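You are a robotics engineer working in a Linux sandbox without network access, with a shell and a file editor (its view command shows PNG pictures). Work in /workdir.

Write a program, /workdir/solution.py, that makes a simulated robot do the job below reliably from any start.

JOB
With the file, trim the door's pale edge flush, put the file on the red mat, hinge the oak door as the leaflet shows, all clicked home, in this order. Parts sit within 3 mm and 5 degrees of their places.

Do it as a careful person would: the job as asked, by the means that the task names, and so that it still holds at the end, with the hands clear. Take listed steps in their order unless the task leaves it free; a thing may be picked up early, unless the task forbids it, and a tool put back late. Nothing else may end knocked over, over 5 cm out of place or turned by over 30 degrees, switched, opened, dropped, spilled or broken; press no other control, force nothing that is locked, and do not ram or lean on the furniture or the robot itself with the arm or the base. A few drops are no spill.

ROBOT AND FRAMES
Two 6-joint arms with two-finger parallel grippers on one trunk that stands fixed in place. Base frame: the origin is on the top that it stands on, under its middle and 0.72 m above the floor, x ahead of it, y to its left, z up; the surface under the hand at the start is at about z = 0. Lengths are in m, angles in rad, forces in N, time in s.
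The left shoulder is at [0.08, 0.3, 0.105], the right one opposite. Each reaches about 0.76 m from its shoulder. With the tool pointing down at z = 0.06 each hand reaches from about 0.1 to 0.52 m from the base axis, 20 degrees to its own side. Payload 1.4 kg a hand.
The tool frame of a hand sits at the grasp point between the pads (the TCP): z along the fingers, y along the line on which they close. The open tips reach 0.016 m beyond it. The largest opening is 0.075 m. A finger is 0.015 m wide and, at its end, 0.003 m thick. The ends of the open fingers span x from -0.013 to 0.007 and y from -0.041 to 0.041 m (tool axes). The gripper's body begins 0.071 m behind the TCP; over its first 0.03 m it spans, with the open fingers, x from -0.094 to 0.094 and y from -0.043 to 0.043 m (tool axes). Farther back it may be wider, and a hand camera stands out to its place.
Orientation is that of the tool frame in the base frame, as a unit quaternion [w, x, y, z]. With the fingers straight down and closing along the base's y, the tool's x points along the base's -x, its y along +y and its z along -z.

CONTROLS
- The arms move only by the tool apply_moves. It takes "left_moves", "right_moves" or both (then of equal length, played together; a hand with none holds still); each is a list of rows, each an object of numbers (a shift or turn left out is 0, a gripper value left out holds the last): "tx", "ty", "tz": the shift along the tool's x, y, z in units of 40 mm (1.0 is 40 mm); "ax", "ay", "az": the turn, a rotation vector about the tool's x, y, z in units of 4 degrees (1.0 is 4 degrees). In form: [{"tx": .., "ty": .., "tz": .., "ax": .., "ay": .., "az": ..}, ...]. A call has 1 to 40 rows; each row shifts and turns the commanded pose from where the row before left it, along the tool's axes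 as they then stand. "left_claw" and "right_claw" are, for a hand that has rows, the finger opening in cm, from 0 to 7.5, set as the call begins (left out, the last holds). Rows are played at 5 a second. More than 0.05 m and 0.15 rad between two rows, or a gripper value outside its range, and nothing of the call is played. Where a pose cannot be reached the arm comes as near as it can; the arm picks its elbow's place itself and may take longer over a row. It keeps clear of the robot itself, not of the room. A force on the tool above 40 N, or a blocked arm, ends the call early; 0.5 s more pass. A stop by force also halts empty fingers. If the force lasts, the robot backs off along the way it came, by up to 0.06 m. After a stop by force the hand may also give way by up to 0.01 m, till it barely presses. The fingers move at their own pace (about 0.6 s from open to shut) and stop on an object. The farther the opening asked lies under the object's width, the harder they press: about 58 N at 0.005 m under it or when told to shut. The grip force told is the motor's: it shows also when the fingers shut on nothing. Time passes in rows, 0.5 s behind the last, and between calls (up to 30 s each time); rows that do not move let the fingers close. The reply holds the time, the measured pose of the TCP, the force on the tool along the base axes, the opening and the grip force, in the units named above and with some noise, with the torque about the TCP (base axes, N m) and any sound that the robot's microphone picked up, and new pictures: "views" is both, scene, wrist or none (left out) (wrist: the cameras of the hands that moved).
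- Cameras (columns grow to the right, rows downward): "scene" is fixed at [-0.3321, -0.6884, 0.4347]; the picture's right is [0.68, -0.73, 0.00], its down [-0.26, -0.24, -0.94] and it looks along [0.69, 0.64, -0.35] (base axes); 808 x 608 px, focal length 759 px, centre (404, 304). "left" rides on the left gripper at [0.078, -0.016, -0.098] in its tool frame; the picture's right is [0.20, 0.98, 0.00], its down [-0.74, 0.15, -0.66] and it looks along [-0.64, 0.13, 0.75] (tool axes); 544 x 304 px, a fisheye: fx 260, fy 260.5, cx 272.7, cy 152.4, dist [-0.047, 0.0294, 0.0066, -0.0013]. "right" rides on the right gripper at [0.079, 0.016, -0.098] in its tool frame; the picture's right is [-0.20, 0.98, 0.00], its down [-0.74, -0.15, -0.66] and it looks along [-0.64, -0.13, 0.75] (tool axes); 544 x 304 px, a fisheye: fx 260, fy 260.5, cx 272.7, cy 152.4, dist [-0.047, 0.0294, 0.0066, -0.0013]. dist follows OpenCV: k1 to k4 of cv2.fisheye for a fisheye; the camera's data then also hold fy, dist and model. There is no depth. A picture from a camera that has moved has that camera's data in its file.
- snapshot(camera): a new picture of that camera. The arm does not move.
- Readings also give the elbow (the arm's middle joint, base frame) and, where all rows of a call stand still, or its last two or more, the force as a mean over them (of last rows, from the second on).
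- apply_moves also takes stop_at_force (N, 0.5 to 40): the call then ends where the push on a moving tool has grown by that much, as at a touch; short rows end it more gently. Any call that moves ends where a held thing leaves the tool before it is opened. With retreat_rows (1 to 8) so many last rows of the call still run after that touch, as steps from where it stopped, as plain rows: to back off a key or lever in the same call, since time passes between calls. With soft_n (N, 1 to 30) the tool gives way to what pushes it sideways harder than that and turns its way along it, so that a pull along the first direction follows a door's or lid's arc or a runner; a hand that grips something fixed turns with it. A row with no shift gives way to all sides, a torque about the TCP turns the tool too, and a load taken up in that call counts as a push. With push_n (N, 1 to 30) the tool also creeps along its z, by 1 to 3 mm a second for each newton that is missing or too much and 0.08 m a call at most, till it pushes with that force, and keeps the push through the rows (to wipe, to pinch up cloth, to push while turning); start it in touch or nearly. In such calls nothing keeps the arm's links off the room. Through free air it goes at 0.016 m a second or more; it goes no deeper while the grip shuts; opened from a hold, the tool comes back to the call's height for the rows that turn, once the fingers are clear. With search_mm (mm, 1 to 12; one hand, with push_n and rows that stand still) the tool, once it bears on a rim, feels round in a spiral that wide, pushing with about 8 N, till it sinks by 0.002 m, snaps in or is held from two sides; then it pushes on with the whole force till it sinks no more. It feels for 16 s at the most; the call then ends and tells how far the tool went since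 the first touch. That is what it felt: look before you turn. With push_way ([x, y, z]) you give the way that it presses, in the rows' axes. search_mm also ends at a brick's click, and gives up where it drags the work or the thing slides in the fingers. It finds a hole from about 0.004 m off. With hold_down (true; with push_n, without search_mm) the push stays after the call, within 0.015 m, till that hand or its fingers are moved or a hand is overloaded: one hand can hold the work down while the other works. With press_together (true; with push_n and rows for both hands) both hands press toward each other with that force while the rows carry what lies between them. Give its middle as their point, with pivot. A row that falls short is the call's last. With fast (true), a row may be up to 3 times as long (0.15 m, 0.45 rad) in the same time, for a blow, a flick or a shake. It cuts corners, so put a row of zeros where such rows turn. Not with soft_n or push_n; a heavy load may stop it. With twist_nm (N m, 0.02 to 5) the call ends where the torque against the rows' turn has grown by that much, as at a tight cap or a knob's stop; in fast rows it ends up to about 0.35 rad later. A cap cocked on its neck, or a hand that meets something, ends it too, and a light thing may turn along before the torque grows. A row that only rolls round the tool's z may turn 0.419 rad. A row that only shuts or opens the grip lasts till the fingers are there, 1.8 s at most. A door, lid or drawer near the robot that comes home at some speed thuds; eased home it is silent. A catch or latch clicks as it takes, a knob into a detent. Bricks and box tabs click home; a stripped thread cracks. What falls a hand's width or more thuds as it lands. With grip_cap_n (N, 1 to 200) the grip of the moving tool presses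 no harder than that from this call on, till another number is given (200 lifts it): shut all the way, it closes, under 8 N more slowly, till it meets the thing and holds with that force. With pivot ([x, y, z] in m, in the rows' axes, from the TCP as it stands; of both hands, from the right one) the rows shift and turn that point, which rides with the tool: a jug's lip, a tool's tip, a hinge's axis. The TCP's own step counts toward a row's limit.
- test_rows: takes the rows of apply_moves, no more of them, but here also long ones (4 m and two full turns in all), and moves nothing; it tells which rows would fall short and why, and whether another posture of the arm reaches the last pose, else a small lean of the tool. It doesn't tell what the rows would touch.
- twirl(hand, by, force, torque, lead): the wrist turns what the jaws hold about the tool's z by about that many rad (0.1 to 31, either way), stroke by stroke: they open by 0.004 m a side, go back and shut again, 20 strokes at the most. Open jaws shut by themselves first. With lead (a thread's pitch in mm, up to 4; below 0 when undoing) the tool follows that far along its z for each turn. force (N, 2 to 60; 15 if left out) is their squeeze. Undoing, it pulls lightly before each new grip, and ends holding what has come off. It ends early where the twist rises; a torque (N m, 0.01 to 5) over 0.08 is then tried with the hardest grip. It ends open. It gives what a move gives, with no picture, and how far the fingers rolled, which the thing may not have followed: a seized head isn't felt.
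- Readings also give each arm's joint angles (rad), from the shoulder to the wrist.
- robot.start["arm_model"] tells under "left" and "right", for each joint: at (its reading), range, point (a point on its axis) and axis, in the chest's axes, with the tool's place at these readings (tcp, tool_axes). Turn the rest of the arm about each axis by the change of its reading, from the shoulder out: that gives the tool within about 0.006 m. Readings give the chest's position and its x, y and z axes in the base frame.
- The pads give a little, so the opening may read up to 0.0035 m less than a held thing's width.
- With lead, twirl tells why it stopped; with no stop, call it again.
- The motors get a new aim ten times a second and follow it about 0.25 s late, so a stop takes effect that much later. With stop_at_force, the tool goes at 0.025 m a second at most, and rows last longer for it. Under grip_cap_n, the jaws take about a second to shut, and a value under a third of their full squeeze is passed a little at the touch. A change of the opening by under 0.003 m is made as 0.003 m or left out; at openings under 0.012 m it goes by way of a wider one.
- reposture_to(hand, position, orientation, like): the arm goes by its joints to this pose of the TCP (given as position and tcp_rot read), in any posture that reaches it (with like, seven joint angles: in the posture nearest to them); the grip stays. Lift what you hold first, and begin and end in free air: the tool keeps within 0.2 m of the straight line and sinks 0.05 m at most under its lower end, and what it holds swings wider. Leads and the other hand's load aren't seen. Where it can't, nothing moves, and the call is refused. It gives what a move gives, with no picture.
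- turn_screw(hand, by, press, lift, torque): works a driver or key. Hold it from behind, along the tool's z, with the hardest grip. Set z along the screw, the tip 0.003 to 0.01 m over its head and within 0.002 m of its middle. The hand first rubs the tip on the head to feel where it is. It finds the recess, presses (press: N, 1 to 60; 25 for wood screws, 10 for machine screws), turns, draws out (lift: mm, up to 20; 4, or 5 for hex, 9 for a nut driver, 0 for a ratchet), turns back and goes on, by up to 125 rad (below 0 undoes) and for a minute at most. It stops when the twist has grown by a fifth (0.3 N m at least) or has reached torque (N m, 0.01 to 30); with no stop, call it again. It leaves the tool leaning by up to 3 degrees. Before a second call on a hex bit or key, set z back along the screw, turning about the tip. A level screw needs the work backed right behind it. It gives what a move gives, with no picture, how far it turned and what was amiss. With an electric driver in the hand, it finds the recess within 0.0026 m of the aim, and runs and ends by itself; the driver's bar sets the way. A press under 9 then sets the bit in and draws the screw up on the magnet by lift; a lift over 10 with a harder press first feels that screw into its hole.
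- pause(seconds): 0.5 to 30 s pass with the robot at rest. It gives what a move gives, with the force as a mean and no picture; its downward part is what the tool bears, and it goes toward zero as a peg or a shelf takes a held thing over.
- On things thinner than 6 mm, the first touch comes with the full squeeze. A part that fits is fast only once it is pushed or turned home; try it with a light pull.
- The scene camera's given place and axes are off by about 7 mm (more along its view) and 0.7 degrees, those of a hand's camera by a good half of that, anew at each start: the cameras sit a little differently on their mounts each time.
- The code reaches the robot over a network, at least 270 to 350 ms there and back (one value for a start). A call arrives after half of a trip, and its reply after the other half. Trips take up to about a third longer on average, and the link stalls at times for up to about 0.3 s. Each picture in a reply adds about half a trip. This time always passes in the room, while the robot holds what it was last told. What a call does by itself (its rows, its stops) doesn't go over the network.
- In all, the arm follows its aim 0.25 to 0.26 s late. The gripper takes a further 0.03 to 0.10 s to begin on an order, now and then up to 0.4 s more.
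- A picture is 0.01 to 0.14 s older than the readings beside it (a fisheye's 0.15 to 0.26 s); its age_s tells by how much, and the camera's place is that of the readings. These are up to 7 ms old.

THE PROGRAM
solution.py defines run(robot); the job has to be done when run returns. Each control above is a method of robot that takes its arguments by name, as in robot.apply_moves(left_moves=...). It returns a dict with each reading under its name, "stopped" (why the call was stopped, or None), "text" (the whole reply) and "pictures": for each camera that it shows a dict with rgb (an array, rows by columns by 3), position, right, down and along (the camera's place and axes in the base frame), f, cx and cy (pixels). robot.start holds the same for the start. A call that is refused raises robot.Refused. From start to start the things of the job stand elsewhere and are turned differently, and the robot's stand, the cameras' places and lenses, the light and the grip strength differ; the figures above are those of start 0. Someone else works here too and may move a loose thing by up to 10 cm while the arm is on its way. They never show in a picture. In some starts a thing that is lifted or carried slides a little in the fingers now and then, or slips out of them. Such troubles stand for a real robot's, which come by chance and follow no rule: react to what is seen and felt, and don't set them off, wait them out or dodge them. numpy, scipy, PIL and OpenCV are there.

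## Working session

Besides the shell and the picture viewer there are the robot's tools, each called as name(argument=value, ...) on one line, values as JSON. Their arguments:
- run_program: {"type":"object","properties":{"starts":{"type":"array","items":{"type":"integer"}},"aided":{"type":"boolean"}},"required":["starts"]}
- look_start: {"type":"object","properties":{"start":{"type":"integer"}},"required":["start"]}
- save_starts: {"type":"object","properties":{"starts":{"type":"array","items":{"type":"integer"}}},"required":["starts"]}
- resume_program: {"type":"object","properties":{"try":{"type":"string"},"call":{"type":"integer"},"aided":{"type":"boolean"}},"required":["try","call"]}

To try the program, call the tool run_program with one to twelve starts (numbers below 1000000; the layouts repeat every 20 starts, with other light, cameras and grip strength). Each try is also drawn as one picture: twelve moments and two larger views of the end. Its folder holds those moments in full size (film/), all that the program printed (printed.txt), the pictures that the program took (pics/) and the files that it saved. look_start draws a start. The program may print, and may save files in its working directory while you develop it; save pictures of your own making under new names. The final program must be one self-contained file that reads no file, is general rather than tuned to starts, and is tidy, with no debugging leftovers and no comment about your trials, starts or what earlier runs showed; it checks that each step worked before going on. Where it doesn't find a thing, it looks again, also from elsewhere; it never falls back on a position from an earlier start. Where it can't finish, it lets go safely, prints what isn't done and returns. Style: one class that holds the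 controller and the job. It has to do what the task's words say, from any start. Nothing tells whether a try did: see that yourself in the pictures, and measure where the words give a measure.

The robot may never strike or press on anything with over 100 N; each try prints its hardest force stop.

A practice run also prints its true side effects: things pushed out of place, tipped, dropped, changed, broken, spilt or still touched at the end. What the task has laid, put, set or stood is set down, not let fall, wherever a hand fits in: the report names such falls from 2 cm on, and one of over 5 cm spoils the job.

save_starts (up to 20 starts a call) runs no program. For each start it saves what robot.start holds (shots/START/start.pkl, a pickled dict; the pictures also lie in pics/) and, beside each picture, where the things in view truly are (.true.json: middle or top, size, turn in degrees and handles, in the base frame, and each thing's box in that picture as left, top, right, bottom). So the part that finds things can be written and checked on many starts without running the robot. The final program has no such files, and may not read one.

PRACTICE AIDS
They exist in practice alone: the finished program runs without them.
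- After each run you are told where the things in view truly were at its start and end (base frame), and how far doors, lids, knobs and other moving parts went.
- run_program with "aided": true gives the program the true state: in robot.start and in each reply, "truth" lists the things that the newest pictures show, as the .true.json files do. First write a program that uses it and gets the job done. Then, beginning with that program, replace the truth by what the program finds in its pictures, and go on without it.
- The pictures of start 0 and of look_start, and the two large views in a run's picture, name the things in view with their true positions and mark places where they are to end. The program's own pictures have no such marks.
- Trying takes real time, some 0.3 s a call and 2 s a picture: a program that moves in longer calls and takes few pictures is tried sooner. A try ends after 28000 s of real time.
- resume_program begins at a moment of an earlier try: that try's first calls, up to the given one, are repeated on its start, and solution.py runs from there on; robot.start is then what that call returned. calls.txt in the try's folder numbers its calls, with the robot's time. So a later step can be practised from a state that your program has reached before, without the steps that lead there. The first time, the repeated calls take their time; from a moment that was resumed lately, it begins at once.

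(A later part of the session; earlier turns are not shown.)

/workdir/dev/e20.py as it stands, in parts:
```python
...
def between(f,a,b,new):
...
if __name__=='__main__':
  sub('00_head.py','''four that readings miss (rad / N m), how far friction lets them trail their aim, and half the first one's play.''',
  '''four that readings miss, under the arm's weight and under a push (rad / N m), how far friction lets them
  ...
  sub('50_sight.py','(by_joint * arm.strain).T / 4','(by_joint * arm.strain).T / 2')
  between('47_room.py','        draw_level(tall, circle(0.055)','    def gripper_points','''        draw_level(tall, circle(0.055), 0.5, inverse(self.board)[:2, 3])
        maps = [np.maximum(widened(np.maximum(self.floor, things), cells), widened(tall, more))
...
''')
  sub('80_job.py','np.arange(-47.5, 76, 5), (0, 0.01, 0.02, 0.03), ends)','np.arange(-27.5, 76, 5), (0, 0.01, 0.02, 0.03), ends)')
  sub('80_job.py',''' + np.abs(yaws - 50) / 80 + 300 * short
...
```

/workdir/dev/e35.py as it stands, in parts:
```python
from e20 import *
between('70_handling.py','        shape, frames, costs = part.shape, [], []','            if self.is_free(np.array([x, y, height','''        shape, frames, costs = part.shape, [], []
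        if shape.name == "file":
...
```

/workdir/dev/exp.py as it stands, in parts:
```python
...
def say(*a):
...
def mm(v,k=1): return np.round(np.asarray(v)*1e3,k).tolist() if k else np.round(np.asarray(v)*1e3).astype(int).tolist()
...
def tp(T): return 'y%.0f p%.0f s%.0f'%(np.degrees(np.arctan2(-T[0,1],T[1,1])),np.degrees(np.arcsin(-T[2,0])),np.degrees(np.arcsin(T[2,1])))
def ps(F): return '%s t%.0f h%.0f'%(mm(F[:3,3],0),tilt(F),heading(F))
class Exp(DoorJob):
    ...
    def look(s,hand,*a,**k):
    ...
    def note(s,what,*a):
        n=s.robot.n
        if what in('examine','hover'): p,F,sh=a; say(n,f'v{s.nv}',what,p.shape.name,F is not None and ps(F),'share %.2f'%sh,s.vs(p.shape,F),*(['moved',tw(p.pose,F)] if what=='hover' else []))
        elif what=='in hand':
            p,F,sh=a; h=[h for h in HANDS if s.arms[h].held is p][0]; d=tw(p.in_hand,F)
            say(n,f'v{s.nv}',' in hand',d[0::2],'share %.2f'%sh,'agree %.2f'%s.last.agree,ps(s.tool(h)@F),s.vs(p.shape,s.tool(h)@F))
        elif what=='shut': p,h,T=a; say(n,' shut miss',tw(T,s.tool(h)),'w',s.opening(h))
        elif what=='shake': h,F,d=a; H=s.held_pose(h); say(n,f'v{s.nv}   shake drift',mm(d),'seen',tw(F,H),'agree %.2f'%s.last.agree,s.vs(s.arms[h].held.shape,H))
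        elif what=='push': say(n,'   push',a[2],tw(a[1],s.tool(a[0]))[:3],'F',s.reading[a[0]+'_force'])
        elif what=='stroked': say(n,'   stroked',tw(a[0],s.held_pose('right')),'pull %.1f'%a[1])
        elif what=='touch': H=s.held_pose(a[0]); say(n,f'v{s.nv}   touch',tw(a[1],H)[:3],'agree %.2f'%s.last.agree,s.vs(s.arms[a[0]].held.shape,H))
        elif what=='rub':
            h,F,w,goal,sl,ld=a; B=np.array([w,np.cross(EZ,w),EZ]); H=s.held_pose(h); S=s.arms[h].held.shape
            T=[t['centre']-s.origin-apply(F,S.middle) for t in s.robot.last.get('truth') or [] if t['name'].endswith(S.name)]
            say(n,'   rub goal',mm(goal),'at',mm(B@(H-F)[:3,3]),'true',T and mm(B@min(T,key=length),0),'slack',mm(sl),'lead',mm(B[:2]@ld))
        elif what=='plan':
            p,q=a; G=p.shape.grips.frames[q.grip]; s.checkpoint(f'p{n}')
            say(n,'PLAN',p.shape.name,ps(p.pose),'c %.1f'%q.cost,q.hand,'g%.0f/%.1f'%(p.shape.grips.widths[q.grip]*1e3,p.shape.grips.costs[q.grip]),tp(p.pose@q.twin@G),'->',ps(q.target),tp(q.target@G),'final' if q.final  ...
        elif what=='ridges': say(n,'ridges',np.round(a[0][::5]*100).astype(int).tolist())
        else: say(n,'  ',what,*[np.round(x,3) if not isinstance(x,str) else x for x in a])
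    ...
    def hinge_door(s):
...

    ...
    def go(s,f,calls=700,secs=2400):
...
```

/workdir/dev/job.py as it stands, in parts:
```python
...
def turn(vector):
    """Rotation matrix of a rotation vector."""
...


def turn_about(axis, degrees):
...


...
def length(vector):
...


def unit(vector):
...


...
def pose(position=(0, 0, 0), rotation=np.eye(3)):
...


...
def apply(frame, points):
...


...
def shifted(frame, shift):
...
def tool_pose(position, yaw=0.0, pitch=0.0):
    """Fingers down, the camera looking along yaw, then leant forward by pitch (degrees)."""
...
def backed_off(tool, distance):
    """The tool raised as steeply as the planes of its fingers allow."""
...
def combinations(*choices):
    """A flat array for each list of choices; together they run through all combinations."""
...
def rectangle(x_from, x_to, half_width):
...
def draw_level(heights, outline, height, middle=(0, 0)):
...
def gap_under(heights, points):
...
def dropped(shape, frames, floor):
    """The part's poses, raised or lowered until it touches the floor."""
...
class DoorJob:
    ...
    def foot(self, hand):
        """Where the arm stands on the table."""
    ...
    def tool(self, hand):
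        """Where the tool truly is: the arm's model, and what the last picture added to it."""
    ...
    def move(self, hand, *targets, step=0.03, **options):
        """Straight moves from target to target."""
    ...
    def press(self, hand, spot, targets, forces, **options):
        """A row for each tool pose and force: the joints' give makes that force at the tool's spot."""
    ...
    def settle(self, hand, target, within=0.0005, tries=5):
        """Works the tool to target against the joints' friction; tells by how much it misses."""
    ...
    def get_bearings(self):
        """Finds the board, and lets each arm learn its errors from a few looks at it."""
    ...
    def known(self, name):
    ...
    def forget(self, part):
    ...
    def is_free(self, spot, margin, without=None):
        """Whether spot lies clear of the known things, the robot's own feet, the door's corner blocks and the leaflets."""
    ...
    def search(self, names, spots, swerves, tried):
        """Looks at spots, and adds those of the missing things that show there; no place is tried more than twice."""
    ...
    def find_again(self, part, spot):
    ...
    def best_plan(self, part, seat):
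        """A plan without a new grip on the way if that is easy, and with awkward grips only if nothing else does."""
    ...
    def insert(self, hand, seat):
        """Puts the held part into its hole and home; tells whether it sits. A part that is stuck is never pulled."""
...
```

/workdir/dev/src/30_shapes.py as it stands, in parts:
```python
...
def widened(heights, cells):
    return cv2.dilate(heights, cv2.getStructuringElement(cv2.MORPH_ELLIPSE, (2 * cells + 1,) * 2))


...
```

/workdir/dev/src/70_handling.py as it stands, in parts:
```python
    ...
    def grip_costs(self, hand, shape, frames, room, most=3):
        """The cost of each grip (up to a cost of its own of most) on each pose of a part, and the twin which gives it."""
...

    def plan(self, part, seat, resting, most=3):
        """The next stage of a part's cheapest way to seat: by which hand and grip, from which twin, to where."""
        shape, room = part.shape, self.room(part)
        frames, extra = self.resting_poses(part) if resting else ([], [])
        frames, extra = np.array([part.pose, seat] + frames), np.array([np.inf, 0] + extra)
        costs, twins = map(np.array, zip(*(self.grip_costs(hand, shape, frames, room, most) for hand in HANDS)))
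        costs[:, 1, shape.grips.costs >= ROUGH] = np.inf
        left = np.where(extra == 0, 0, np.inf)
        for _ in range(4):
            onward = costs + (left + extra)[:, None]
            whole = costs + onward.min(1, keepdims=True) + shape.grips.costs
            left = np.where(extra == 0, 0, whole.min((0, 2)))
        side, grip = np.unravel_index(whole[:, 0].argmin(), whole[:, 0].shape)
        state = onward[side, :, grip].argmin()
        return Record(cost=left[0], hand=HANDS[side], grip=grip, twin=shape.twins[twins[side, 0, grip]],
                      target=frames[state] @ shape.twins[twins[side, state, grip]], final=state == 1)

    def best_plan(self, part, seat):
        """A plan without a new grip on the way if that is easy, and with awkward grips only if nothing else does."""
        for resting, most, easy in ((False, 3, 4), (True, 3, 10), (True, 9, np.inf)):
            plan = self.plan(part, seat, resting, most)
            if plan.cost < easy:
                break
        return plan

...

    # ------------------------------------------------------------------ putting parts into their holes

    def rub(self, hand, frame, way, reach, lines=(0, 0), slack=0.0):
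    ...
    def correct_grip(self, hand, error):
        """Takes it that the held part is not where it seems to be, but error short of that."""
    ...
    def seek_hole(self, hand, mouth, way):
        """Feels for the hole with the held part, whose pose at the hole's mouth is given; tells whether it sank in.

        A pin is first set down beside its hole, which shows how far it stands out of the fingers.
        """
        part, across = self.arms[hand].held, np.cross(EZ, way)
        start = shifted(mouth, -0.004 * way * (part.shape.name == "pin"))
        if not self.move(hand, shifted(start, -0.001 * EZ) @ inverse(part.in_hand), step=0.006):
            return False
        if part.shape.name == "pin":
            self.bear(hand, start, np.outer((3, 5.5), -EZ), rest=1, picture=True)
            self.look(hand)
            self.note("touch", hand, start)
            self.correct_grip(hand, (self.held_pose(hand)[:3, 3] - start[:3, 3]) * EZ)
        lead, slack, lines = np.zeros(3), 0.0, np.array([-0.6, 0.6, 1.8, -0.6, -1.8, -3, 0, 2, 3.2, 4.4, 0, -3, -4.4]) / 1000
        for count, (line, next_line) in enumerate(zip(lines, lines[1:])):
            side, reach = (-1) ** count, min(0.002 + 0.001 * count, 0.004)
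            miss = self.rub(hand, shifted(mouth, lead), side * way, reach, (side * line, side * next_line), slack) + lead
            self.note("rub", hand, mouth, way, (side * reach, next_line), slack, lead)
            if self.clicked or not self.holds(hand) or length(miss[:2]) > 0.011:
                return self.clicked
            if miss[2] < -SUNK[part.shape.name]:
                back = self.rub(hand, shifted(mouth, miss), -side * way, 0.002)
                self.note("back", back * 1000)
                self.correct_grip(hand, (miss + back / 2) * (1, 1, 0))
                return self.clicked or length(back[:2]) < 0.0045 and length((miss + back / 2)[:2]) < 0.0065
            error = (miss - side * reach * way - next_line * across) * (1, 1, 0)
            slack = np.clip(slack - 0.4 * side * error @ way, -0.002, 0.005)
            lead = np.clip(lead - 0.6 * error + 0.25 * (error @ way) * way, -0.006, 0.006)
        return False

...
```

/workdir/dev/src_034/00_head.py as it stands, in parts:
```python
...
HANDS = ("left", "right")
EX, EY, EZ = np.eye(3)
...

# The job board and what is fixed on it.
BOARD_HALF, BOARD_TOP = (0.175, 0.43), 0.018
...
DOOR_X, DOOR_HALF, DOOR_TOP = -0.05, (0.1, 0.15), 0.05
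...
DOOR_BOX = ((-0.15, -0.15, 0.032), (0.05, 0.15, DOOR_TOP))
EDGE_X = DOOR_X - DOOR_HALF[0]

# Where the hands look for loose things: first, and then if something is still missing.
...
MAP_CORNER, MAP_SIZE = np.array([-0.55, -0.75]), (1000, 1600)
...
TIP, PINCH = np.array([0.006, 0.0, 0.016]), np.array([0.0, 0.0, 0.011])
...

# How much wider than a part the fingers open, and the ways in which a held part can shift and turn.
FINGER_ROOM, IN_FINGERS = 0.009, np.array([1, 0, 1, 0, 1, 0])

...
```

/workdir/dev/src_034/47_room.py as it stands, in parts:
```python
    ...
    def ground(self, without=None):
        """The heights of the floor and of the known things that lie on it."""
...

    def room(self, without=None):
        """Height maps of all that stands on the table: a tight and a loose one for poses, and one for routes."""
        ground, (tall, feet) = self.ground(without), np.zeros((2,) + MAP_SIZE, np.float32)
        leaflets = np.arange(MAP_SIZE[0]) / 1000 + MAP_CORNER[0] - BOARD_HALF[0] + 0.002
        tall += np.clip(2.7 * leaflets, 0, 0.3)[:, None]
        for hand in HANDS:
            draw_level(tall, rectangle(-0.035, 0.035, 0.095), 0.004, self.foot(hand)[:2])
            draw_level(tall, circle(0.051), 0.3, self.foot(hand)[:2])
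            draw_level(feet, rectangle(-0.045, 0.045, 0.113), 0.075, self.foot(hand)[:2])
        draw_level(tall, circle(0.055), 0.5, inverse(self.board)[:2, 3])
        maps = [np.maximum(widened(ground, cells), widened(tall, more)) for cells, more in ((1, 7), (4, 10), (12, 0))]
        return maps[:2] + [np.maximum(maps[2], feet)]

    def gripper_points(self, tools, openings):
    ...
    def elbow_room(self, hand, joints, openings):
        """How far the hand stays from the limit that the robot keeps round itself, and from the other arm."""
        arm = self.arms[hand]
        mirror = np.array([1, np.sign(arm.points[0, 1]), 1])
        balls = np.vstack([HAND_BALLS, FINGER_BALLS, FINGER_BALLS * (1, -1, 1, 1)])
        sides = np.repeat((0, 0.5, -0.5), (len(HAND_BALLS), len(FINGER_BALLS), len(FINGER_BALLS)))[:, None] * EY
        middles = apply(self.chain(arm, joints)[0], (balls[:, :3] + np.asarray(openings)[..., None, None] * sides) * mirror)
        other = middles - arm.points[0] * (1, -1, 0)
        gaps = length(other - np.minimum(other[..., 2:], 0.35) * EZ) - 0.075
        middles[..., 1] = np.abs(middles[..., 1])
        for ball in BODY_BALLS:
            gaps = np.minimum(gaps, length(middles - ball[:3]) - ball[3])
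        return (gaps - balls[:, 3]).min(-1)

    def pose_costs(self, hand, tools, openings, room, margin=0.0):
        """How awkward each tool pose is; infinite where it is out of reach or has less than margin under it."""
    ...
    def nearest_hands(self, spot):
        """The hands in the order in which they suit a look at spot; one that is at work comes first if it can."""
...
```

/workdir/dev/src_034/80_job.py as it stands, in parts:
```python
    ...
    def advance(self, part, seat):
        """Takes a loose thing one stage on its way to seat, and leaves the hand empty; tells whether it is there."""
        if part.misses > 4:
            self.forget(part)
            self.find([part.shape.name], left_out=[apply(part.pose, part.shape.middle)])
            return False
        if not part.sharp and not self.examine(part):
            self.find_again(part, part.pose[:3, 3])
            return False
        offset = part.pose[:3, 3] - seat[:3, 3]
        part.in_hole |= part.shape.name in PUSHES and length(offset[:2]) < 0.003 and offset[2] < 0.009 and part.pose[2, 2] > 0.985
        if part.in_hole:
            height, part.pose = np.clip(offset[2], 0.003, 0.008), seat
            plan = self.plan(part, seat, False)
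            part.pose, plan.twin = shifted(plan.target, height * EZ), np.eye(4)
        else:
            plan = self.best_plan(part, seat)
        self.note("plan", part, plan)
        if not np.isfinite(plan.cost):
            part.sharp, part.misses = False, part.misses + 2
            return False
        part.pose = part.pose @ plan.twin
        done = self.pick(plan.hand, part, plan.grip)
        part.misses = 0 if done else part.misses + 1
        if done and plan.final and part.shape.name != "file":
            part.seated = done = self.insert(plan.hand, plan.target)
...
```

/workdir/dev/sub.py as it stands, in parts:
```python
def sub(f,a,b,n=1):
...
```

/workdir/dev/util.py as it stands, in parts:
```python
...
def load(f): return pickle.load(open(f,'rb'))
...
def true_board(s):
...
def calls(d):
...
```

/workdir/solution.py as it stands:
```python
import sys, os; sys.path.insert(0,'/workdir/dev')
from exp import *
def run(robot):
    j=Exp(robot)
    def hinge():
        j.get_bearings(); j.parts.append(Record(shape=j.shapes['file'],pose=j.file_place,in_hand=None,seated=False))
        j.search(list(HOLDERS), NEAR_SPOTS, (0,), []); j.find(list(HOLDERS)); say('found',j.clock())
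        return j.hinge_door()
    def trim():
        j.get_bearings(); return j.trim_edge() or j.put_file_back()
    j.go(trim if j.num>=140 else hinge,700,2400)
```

View /workdir/pics/a.png

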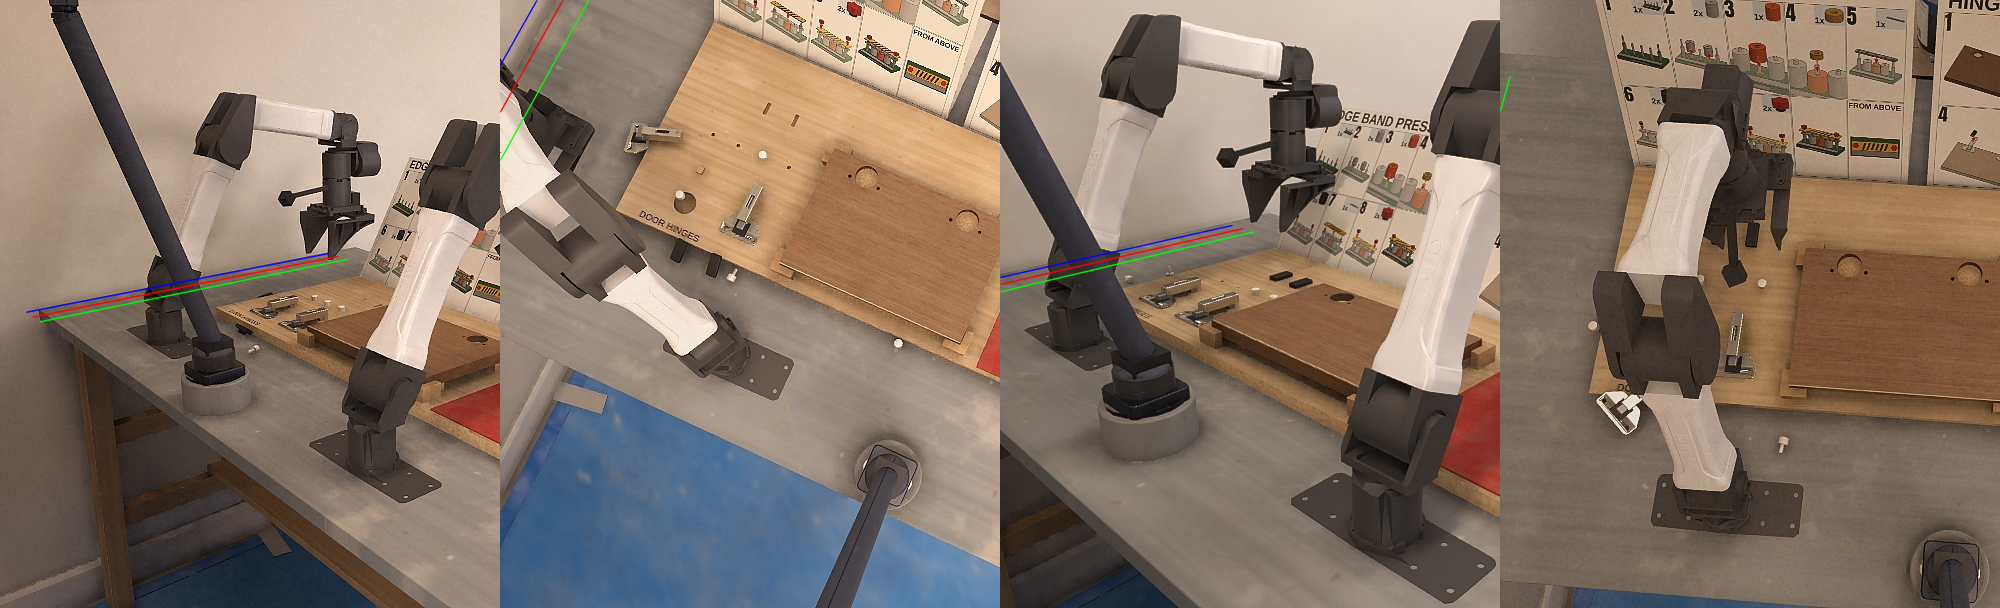

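```bash
cd /workdir/dev; awk '/^def make_gripper/,/^def map_cells/' src/30_shapes.py; grep -n "def tool_pose" -A8 src/10_geometry.py; grep -n "def combinations" -A4 src/10_geometry.py; python - <<'E'
import json
for t in json.load(open('/workdir/shots/0/pics/000_scene.true.json'))['things']:
    if 'leaflet' in t['name']: print(t)
E
```

```text
def make_gripper():
    """Points on the outside of the shut gripper, the side (1, -1 or 0) to which each one opens, and the room it needs."""
    levels = np.array([16, 13, 10, 6, 1, -5, -13, -22, -32, -43, -57, -72]) / 1000
    z, share, outer, side = combinations(levels, (0, 0.5, 1), (0, 1), (1, -1))
    table = np.array(FINGER)[::-1].T
    back, front, thick = (np.interp(z, table[0], column) for column in table[1:])
    body = np.c_[tuple(combinations((-0.097, -0.06, -0.025, 0.014), (-0.047, 0, 0.047), (-0.068, -0.1)))]
    wrist = np.c_[tuple(combinations((-0.085, -0.005), (-0.04, 0.04), (-0.15, -0.22)))]
    ways = unit(np.c_[tuple(combinations(*[(-1, 0, 1)] * 3))])
    camera = 0.022 * ways + (0.078, 0, -0.098) + 0.016 * np.sign(ways) * EY
    points = np.vstack([np.c_[back + share * (front - back), side * outer * thick, z], body, wrist, camera])
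    return Record(points=points, sides=np.r_[side, np.zeros(len(points) - len(side))],
                  margins=0.04 * np.clip(TIP[2] - 0.01 - points[:, 2] + 0.5 * np.abs(points[:, 0]), 0, None))


def map_cells(points):
74:def tool_pose(position, yaw=0.0, pitch=0.0):
75-    """Fingers down, the camera looking along yaw, then leant forward by pitch (degrees)."""
76-    return pose(position, turn_about(EZ, yaw) @ turn_about(-EY, pitch) @ np.diag([-1.0, 1.0, -1.0]))
77-
78-
79-def backed_off(tool, distance):
80-    """The tool raised as steeply as the planes of its fingers allow."""
81-    closing = tool[..., :3, 1]
82-    return shifted(tool, distance * unit(EZ - closing[..., 2:] * closing))
85:def combinations(*choices):
86-    """A flat array for each list of choices; together they run through all combinations."""
87-    return [grid.ravel() for grid in np.meshgrid(*choices, indexing="ij")]
88-
89-
{'name': 'hinge leaflet', 'centre': [0.594, -0.245, 0.133], 'size': [0.42, 0.193, 0.265], 'yaw': -90.0, 'tilt': 0, 'foot_top_z': [0.0, 0.265], 'box': [473, 134, 808, 413]}
{'name': 'press leaflet', 'centre': [0.594, 0.205, 0.133], 'size': [0.42, 0.193, 0.265], 'yaw': -90.0, 'tilt': 0, 'foot_top_z': [0.0, 0.265], 'box': [276, 107, 436, 290]}
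```

```bash
cd /workdir/dev; python - <<'E'
from e20 import *
sub('00_head.py','''EDGE_X = DOOR_X - DOOR_HALF[0]
''','''EDGE_X, WALL_Y = DOOR_X - DOOR_HALF[0], 0.67
''')
sub('00_head.py','# The job board and what is fixed on it.',"# The job board, what is fixed on it, and the wall at the table's left end.")
sub('47_room.py','''        for hand in HANDS:
            draw_level(tall, rectangle(-0.035''','''        tall[:, round(1000 * (WALL_Y - MAP_CORNER[1])):] = 0.6
        for hand in HANDS:
            draw_level(tall, rectangle(-0.035''')
sub('47_room.py','''np.minimum(other[..., 2:], 0.35) * EZ) - 0.075''','''np.minimum(other[..., 2:], 0.35) * EZ) - np.interp(other[..., 2], (0.02, 0.1), (0.04, 0.075))''')
sub('70_handling.py','''        lead, slack, lines = np.zeros(3), 0.0, np.array([-0.6, 0.6, 1.8, -0.6, -1.8, -3, 0, 2, 3.2, 4.4, 0, -3, -4.4]) / 1000
''','''        lines = np.array([-0.6, 0.6, 1.8, -0.6, -1.8, -3, 0, 2, 3.2, 4.4, 0, -3, -4.4]) / 1000
        lead, slack, misses = np.zeros(3), 0.0, []
''')
sub('70_handling.py','''            error = (miss - side * reach''','''            misses.append(miss * (1, 1, 0))
            if part.shape.name == "pin" and count == 4 and np.ptp(np.array(misses) @ np.c_[way, across], axis=0).max() < 0.0043:
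                self.correct_grip(hand, np.mean(misses, 0))
                return False
            error = (miss - side * reach''')
sub('70_handling.py','''        A pin is first set down beside its hole, which shows how far it stands out of the fingers.
''','''        A pin is first set down beside its hole, which shows how far it stands out of the fingers. If it
        then hardly moves, it has met the hole at once, and the next try starts from what that tells.
''')
sub('70_handling.py','''    # ------------------------------------------------------------------ putting parts into their holes
''','''    def sweeps(self, part):
        """Ways to push a thing along the ground: the shifts, and how awkward the thing would be to take after each."""
        shape, room = part.shape, self.room(part)
        angles, distances = combinations(np.arange(0.0, 360, 15), (0.025, 0.05))
        shifts = turn_about(EZ, angles)[..., 0] * distances[:, None]
        corners = apply(shifted(part.pose, shifts[:, None] * np.linspace(0.3, 1, 6)[:, None]), shape.corners)
        gaps = gap_under(self.ground(part), corners)
        shifts = shifts[(gaps.min(1) > -0.002) & (gaps.max(1) < 0.006)]
        middle = apply(part.pose, shape.middle)
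        spun = pose(middle, turn_about(EZ, np.array([-30.0, 0, 30]))) @ shifted(part.pose, -middle)
        frames = np.vstack([part.pose[None], shifted(spun, shifts[:, None, None]).reshape(-1, 4, 4)])
        costs = np.min([(self.grip_costs(hand, shape, frames, room)[0] + shape.grips.costs).min(1) for hand in HANDS], 0)
        costs = np.minimum(costs[1:], 10).reshape(-1, 3).mean(1)
        return shifts, costs + 10 * np.abs(length(middle + shifts - self.foot(self.nearest_hands(middle)[0])) - 0.28)

    def sweep(self, part):
        """Pushes a thing that no grip suits with the fingertips, towards a place where it is easier to take."""
        shifts, costs = self.sweeps(part)
        corners, middle = apply(part.pose, part.shape.corners), apply(part.pose, part.shape.middle)
        which, gaps, yaws, pitches, rolls = combinations(np.argsort(costs)[:24], (0.011, 0.02), np.arange(0.0, 360, 30),
                                                         (-30.0, -15, 0, 20, 40, 55), (-25.0, 0, 25))
        ways, rotations = unit(shifts[which]), tool_pose((0, 0, 0), yaws, pitches) @ pose(rotation=turn_about(EX, rolls))
        spots = middle - ways * (gaps + ((middle - corners) @ ways.T).max(0))[:, None]
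        tips = self.gripper_points(rotations, FORK)[:, self.gripper.points[:, 2] == TIP[2]]
        spots[:, 2] = gap_under(-self.floor, -corners * (-1, -1, 1)) * 0 + corners[:, 2].min() + 0.002 - tips[..., 2].min(1)
        starts = shifted(rotations, spots - tips.mean(1) * (1, 1, 0))
        ends = shifted(starts, shifts[which] + ways * (gaps[:, None] - 0.005))
        totals = np.array([self.pose_costs(hand, starts, FORK, self.room()) + self.pose_costs(hand, ends, FORK, self.room(part))
                           for hand in HANDS]) / 2 + costs[which] + 100 * gaps + np.abs(rolls) / 40
        if not np.isfinite(totals.min(initial=np.inf)):
            return
        side, best = np.unravel_index(totals.argmin(), totals.shape)
        hand, start = HANDS[side], starts[best]
        self.note("sweep", hand, start, ends[best], totals.min())
        self.shunned.append((hand, start))
        if self.travel(hand, backed_off(start, 0.03), claw=FORK, picture=True):
            self.look(hand)
            if self.move(hand, backed_off(start, 0.01), start, step=0.008) and self.settle(hand, start, 0.001, 2) < 0.004:
                self.move(hand, *shifted(start, np.linspace(0, ends[best, :3, 3] - start[:3, 3], 8)), step=0.004)
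            self.move(hand, backed_off(self.tool(hand), 0.03), step=0.008)

    # ------------------------------------------------------------------ putting parts into their holes
''')
sub('70_handling.py','gap_under(-self.floor, -corners * (-1, -1, 1)) * 0 + ','')
sub('00_head.py','''# How much wider than a part the fingers open, and the ways in which a held part can shift and turn.
FINGER_ROOM, IN_FINGERS = 0.009, np.array([1, 0, 1, 0, 1, 0])''','''# How much wider than a part the fingers open, how wide they open to push one along, and the ways in
# which a held part can shift and turn.
FINGER_ROOM, FORK, IN_FINGERS = 0.009, 0.007, np.array([1, 0, 1, 0, 1, 0])''')
E
sh build.sh
cat > t105.py <<'E'
"""maps of grip cost (digit) and sweep feasibility near the left foot"""
from exp import *
import sys
class T(DoorJob):
    def travel(s,*a,**k): return False
    def note(s,w,*a): s.got=a
lay,name,rest,yaw=int(sys.argv[1]),sys.argv[2],int(sys.argv[3]),float(sys.argv[4])
j=T(Record(start=start(lay))); j.board=pose(true_board(lay)); S=j.shapes[name]; f=j.foot('left'); print(lay,name,rest,yaw,'foot',mm(f,0))
ys=f[1]+np.arange(.18,-.37,-.03); t=time.time()
print('      ',' '.join('%3d'%(y*1e3) for y in ys))
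for x in (-.19,-.21,-.235,-.26,-.29):
    row=[]
    for y in ys:
        sp=np.array([x,y,0.01])
        if not j.is_free(sp,.01) or x+j.board[0,3]<.06: row.append('  .'); continue
        F=dropped(S,pose((x,y,0),turn_about(EZ,yaw)@S.rests[rest]),j.floor); p=Record(shape=S,pose=F,in_hand=None); j.parts=[p]; j.shunned=[]
        room=j.room(p); c=min((j.grip_costs(h,S,F[None],room,9)[0]+S.grips.costs).min() for h in HANDS)
        if np.isfinite(c): row.append('%3d'%c)
        else: j.got=None; j.sweep(p); row.append(' XX' if j.got is None else ' %s%d'%(j.got[0][0].upper(),min(9,j.got[3]/2)))
        j.parts=[]
    print('%6d'%(x*1e3),' '.join(row))
print('%.0fs'%(time.time()-t))
E
export OMP_NUM_THREADS=1; (python t105.py 17 cover 1 90; python t105.py 17 cover 2 0 ) > /tmp/a.txt & python t105.py 17 pin 1 90;  python t105.py 17 pin 0 0; wait; cat /tmp/a.txt
```

```text
17 pin 1 90.0 foot [-309, 370, 0]
       550 520 490 459 430 400 370 339 310 279 250 220 190 159 130 100  70  39   9
  -190   0   0   0   0   6  L2  L6  L6  L5   4   1   1   1   1   1   1   1   1   1
  -210   0   0   0   0   2   3   5   2   1   0   0   0   0   0   0   0   0   0   0
  -235   0   0   0   1   4   8  L4   7   1   0   0   0   0   0   0   0   0   0   0
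  -260   0   0   0   2   5  XX  XX  XX   4   1   0   0   0   0   1   2   3   2   1
  -290   0   0   2   .   .   .   .   .   .   .   4   1   0   0   2   7   9   7   1
21s
17 pin 0 0.0 foot [-309, 370, 0]
       550 520 490 459 430 400 370 339 310 279 250 220 190 159 130 100  70  39   9
  -190   0   0   0   0   0   1   1   0   0   0   0   0   0   0   0   0   0   0   0
  -210   0   0   0   0   0   0   0   0   0   0   0   0   0   0   0   0   0   0   0
  -235   0   0   0   0   1   1   7   2   0   0   0   0   0   0   0   0   0   0   0
  -260   0   0   0   2   3  XX  XX  XX   7   2   0   0   0   0   0   0   0   0   0
  -290   0   0   1   .   .   .   .   .   .   .   1   0   0   0   0   2   6   2   0
25s
17 cover 1 90.0 foot [-309, 370, 0]
       550 520 490 459 430 400 370 339 310 279 250 220 190 159 130 100  70  39   9
  -190   2   2   2   3   5   6   6   4   4   3   2   2   2   2   2   2   2   2   2
  -210   2   2   2   2   4   5   5   3   2   2   2   2   2   2   2   2   2   2   2
  -235   2   2   2   3   5  L4  L4  L3   2   2   2   2   2   2   2   2   2   2   2
  -260   2   2   3   3  L6  XX  XX  XX  L6   3   3   2   2   2   3   5  L2   5   3
  -290   2   3  L3   .   .   .   .   .   .   .  L3   3   2   2   5  L2  R5  R2   5
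26s
17 cover 2 0.0 foot [-309, 370, 0]
       550 520 490 459 430 400 370 339 310 279 250 220 190 159 130 100  70  39   9
  -190   2   2   2   2   2   2   3   2   2   2   2   2   2   3   3   2   2   2   2
  -210   2   2   2   2   3   4  L5   3   3   2   2   2   2   2   2   2   2   2   2
  -235   2   2   2   4  L3  L4  L5  L4   5   3   2   2   2   2   2   2   2   2   2
  -260   2   2   3   5  L6  XX  XX  XX  L6   5   3   2   2   2   2   2  L2   2   2
  -290   2   2   3   .   .   .   .   .   .   .  L4   4   3   3  R2  L2  R3  R2  R2
26s
```

```bash
cd /workdir/dev; cat > t106.py <<'E'
from exp import *
import sys
os.chdir('/tmp/mock')
class T(Exp):
    def travel(s,*a,**k): return False
    def note(s,w,*a): print(w,a[0],ps(a[1]@pose(TIP)),tp(a[1]),'->',mm(a[2][:3,3]-a[1][:3,3],0),'%.1f'%a[3])
def ld(run,n):
    d='/workdir/runs/'+run; C={c[0]:c for c in calls(d)}
    return T(Record(start=C[n][3],Refused=Exception),resume=f'{d}/ck_p{n}.pkl')
if __name__=='__main__':
  for run,n in (('034_start77',277),('034_start74',408)):
    j=ld(run,n); p=[p for p in j.known('cover') if not p.seated][0]; S=p.shape; print(ps(p.pose)); room=j.room(p)
    for h in HANDS:
        c=j.grip_costs(h,S,p.pose[None],room,9)[0][0]; print(h,[(i,round(c[i],1),S.grips.costs[i]) for i in np.flatnonzero(np.isfinite(c))][:8])
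    print(j.best_plan(p,pose((CUP_X+SLOT_X,CUP_Y,DOOR_TOP+ARM_TOP))).cost); j.sweep(p)
E
python t106.py
```

```text
[-187, 308, 5] t41 h89
left []
right []
inf
sweep left [-184, 282, 3] t165 h60 y-120 p-15 s0 -> [0, 31, 0] 14.7
[-246, 331, 10] t90 h-94
left []
right []
inf
sweep left [-237, 353, 9] t151 h-150 y23 p-15 s24 -> [-28, -48, 0] 15.2
```

```bash
cd /workdir/dev; cat > t107.py <<'E'
from t106 import *
for run,n in (('034_start77',277),('034_start74',408)):
    j=ld(run,n); p=[p for p in j.known('cover') if not p.seated][0]; S=p.shape
    sh,c=j.sweeps(p); print([(mm(sh[i,:2],0),round(float(c[i]),1)) for i in np.argsort(c)])
    for d in ((0,-.05,0),(0,-.025,0),(0,-.08,0),(-.005,0,0),(-.002,0,0)):
        F=shifted(p.pose,d); print(d,[round((j.grip_costs(h,S,F[None],j.room(p),9)[0][0]+S.grips.costs).min(),1) for h in HANDS])
E
python t107.py
```

```text
[([-25, -43], 3.8), ([-35, -35], 3.9), ([-43, -25], 4.4), ([-22, -13], 5.0), ([-18, -18], 5.0), ([-48, -13], 5.2), ([-13, -48], 6.7), ([-24, -6], 6.9), ([-25, 0], 7.0), ([-13, -22], 7.2), ([-24, 6], 7.8), ([-50, 0], 8.3), ([0, -50], 9.1), ([-6, -24], 9.2), ([-22, 12], 9.5), ([-25, 43], 10.4), ([-48, 13], 10.6), ([-35, 35], 10.7), ([0, -25], 11.4), ([0, 25], 11.6), ([0, 50], 11.7), ([-6, 24], 11.7), ([-12, 22], 11.7), ([-18, 18], 11.7), ([-13, 48], 11.8), ([-43, 25], 12.0)]
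(0, -0.05, 0) [np.float64(3.7), np.float64(inf)]
(0, -0.025, 0) [np.float64(3.7), np.float64(inf)]
(0, -0.08, 0) [np.float64(3.5), np.float64(4.2)]
(-0.005, 0, 0) [np.float64(4.3), np.float64(inf)]
(-0.002, 0, 0) [np.float64(4.5), np.float64(inf)]
[([25, -43], 4.4), ([35, -35], 4.6), ([13, -48], 4.6), ([43, -25], 4.8), ([0, -50], 5.4), ([48, -13], 7.9), ([18, -18], 8.8), ([-13, -48], 8.8), ([22, -13], 9.1), ([50, 0], 10.1), ([6, -24], 10.3), ([13, -22], 10.4), ([24, -6], 10.5), ([25, 0], 10.6), ([43, 25], 10.7), ([24, 6], 10.8), ([0, -25], 10.8), ([48, 13], 11.7), ([35, 35], 11.9), ([-25, -43], 11.9), ([22, 12], 12.0), ([-6, -24], 12.0), ([25, 43], 12.0), ([-35, -35], 12.0), ([18, 18], 12.0), ([-13, -22], 12.0), ([13, 22], 12.1), ([-18, -18], 12.1), ([13, 48], 12.1), ([-43, -25], 12.1), ([6, 24], 12.2), ([-22, -13], 12.2), ([0, 25], 12.2), ([-24, -6], 12.2), ([0, 50], 12.2), ([-48, -13], 12.2), ([-6, 24], 12.3), ([-25, 0], 12.3), ([-12, 22], 12.3), ([-24, 6], 12.3), ([-18, 18], 12.4), ([-22, 12], 12.4), ([-13, 48], 12.4), ([-50, 0], 12.4), ([-25, 43], 12.5), ([-48, 13], 12.5), ([-35, 35], 12.6), ([-43, 25], 12.6)]
(0, -0.05, 0) [np.float64(3.4), np.float64(inf)]
(0, -0.025, 0) [np.float64(inf), np.float64(inf)]
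(0, -0.08, 0) [np.float64(2.9), np.float64(4.2)]
(-0.005, 0, 0) [np.float64(inf), np.float64(inf)]
(-0.002, 0, 0) [np.float64(inf), np.float64(inf)]
```

```bash
cd /workdir/dev; python - <<'E'
from e20 import *
between('70_handling.py','    def sweeps(self, part):','    # ------------------------------------------------------------------ putting parts into','''    def sweeps(self, part):
        """Ways to push a thing along the ground: the shifts, and how awkward the thing would be to take after each."""
        shape, room, middle = part.shape, self.room(part), apply(part.pose, part.shape.middle)
        angles, distances = combinations(np.arange(0.0, 360, 15), (0.025, 0.05))
        shifts = turn_about(EZ, angles)[..., 0] * distances[:, None]
        core = middle + (apply(part.pose, shape.corners) - middle) * (0.7, 0.7, 1)
        gaps = gap_under(room[0], core + np.linspace(0.3 * shifts, shifts, 6)[:, :, None])
        shifts = shifts[(gaps.min(0) > -0.002) & (gaps.max(0) < 0.006)]
        spun = pose(middle, turn_about(EZ, np.array([-30.0, 0, 30]))) @ shifted(part.pose, -middle)
        frames = np.vstack([part.pose[None], shifted(spun, shifts[:, None]).reshape(-1, 4, 4)])
        costs = np.min([(self.grip_costs(hand, shape, frames, room)[0] + shape.grips.costs).min(1) for hand in HANDS], 0)
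        reach = length(middle + shifts - self.foot(self.nearest_hands(middle)[0]))
        return shifts, np.minimum(costs[1:], 12).reshape(-1, 3) @ (0.2, 0.6, 0.2) + 30 * np.abs(reach - 0.28)

    def sweep(self, part):
        """Pushes a thing that no grip suits with the fingertips, towards a place where it is easier to take."""
        shifts, costs = self.sweeps(part)
        if not len(shifts):
            return
        corners, middle = apply(part.pose, part.shape.corners), apply(part.pose, part.shape.middle)
        which, gaps, yaws, pitches, rolls = combinations(np.argsort(costs)[:20], (0.01, 0.018), np.arange(0.0, 360, 20),
                                                         (-35.0, -20, 0, 20, 40, 55), (-25.0, 0, 25))
        ways, tools = unit(shifts[which]), tool_pose((0, 0, 0), yaws, pitches) @ pose(rotation=turn_about(EX, rolls))
        tips = self.gripper_points(tools, FORK)[:, self.gripper.points[:, 2] == TIP[2]]
        spots = middle - ways * (gaps + ((middle - corners) @ ways.T).max(0))[:, None] - tips.mean(1)
        spots[:, 2] = corners[:, 2].min() + 0.002 - tips[..., 2].min(1)
        starts, strokes = shifted(tools, spots), shifts[which] + ways * (gaps[:, None] - 0.005)
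        totals = np.array([self.pose_costs(hand, starts, FORK, self.room())
                           + self.pose_costs(hand, shifted(starts, strokes), FORK, self.room(part)) for hand in HANDS])
        totals = totals / 3 + costs[which] + 50 * gaps + np.abs(rolls) / 40
        side, best = np.unravel_index(totals.argmin(), totals.shape)
        hand, start = HANDS[side], starts[best]
        self.note("sweep", hand, start, strokes[best], totals.min())
        self.shunned.append((hand, start))
        if np.isfinite(totals.min()) and self.travel(hand, backed_off(start, 0.03), claw=FORK, picture=True):
            self.look(hand)
            if self.move(hand, backed_off(start, 0.01), start, step=0.008) and self.settle(hand, start, 0.001, 2) < 0.004:
                self.move(hand, *shifted(start, np.linspace(0, strokes[best], 8)), step=0.004)
            self.move(hand, backed_off(self.tool(hand), 0.03), step=0.008)

''')
sub('47_room.py','''    def room(self, without=None):
        """Height maps of all that stands on the table: a tight and a loose one for poses, and one for routes."""
''','''    def room(self, without=None, margin=1):
        """Height maps of all that stands on the table: a tight and a loose one for poses, and one for routes.

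        The tight one keeps that margin (mm) round the things on the ground; below 0 the fingers may brush them.
        """
''')
sub('47_room.py','for cells, more in ((1, 7), (4, 10), (12, 0))]','for cells, more in ((margin, 7), (4, 10), (12, 0))]')
sub('30_shapes.py','''    return cv2.dilate(heights, cv2.getStructuringElement(cv2.MORPH_ELLIPSE, (2 * cells + 1,) * 2))''',
'''    disc = cv2.getStructuringElement(cv2.MORPH_ELLIPSE, (2 * abs(cells) + 1,) * 2)
    return (cv2.dilate if cells > 0 else cv2.erode)(heights, disc)''')
sub('70_handling.py','def plan(self, part, seat, resting, most=3):','def plan(self, part, seat, resting, most=3, margin=1):')
sub('70_handling.py','shape, room = part.shape, self.room(part)\n        frames, extra','shape, room = part.shape, self.room(part, margin)\n        frames, extra')
between('70_handling.py','        for resting, most, easy in','            if plan.cost < easy','''        for resting, most, margin, easy in ((False, 3, 1, 4), (True, 3, 1, 10), (True, 9, 1, np.inf), (True, 9, -1, np.inf)):
            plan = self.plan(part, seat, resting, most, margin)
''')
sub('80_job.py','''        if not np.isfinite(plan.cost):
            part.sharp, part.misses = False, part.misses + 2
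            return False
''','''        if not np.isfinite(plan.cost) or part.misses == 3 and not part.in_hole:
            if part.shape.name != "file" and not part.in_hole:
                self.sweep(part)
            part.sharp, part.misses = False, part.misses + 1
            return False
''')
sub('80_job.py','if part.misses > 4:','if part.misses > 5:')
E
sh build.sh; sed -i 's/mm(a\[2\]\[:3,3\]-a\[1\]\[:3,3\],0)/mm(a[2],0)/' t106.py; python - <<'E'
s=open('/workdir/dev/exp.py').read()
s=s.replace("        elif what=='ridges'","        elif what=='sweep': say(n,'SWEEP',a[0],mm(apply(a[1],TIP),0),tp(a[1]),'by',mm(a[2],0),'%.1f'%a[3])\n        elif what=='ridges'")
open('/workdir/dev/exp.py','w').write(s)
E
python t106.py
```

```text
[-187, 308, 5] t41 h89
left []
right []
7.603129556987495
sweep left [-184, 283, 4] t160 h60 y-120 p-20 s0 -> [0, 30, 0] 18.7
[-246, 331, 10] t90 h-94
left []
right []
inf
sweep left [-265, 356, 11] t138 h180 y-15 p-35 s20 -> [27, -48, 0] inf
```

```bash
cd /workdir/dev; cat > drag.py <<'E'
import sys, os; sys.path.insert(0,'/workdir/dev')
from exp import *
class D(Exp):
    def drag(self, part):
        shifts, costs = self.sweeps(part)
        if not len(shifts):
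            return
        corners, middle = apply(part.pose, part.shape.corners), apply(part.pose, part.shape.middle)
        which, yaws, pitches, rolls = combinations(np.argsort(costs)[:20], np.arange(0.0, 360, 15),
                                                   (-35.0, -20, 0, 20, 40, 55), (-25.0, -12, 0, 12, 25))
        tools = tool_pose((0, 0, 0), yaws, pitches) @ pose(rotation=turn_about(EX, rolls))
        tips = self.gripper_points(tools, 0.003)[:, self.gripper.points[:, 2] == TIP[2]]
        top = corners[corners[:, 2] > corners[:, 2].max() - 0.003].mean(0)
        top[2] = corners[:, 2].max()
        low = (tips * (tips[..., 2:] < tips[..., 2:].min(1, keepdims=True) + 0.002)).sum(1) / (tips[..., 2:] < tips[..., 2:].min(1, keepdims=True) + 0.002).sum(1)
        starts, strokes, room = shifted(tools, top - low), shifts[which], self.room(part)
        totals = np.array([self.pose_costs(hand, starts, 0.003, room) + self.pose_costs(hand, shifted(starts, strokes), 0.003, room) for hand in HANDS])
        totals = totals / 3 + costs[which] + np.abs(rolls) / 40
        side, best = np.unravel_index(totals.argmin(), totals.shape)
        hand, start = HANDS[side], starts[best]
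        self.note("sweep", hand, start, strokes[best], totals.min())
        if np.isfinite(totals.min()) and self.travel(hand, shifted(start, 0.025 * EZ), claw=0.003, picture=True):
            self.look(hand)
            if self.move(hand, shifted(start, 0.004 * EZ), step=0.008) and self.settle(hand, shifted(start, 0.003 * EZ), 0.001, 2) < 0.004:
                shares = np.r_[0, 0, 0, np.linspace(0, 1, 14), 1]
                forces = np.outer(shares > 0, 2.5 * unit(strokes[best])) - 3.5 * EZ
                forces[-1] = 0
                self.press(hand, TIP, shifted(start, np.outer(shares, strokes[best])), forces)
                say('  tool went', mm(self.tool(hand)[:3,3]-start[:3,3],0))
            self.move(hand, shifted(self.tool(hand), 0.03 * EZ), step=0.008)
def run(robot):
    if robot.start['time']>1:
        j=D(robot,resume='/workdir/runs/034_start74/ck_p408.pkl')
        def f():
            p=[p for p in j.known('cover') if not p.seated][0]; j.drag(p); j.find_again(p,p.pose[:3,3]); return j.hinge_door()
        return j.go(f,70,600)
    j=D(robot)
    def f():
        j.get_bearings(); j.search(list(HOLDERS), NEAR_SPOTS, (0,), [])
        for p in [p for p in j.parts if length(HOLDERS[p.shape.name]-p.pose[:2,3]).min()>.004]:
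            for how in (j.drag,j.sweep):
                a=apply(p.pose,p.shape.middle); say('==',how.__name__,p.shape.name,ps(p.pose)); how(p)
                name=p.shape.name; j.forget(p); before=list(j.parts); j.search([name],[a],(-50,0,50),[])
                new=[q for q in j.parts if not any(q is b for b in before)]
                if not new: say('  LOST'); break
                p=min(new,key=lambda q:length(q.pose[:3,3]-a)); say('  -> moved',mm(apply(p.pose,p.shape.middle)-a,0),ps(p.pose))
    j.go(f,170,900)
E
cp drag.py ../solution.py
```

```text
(no output)
```

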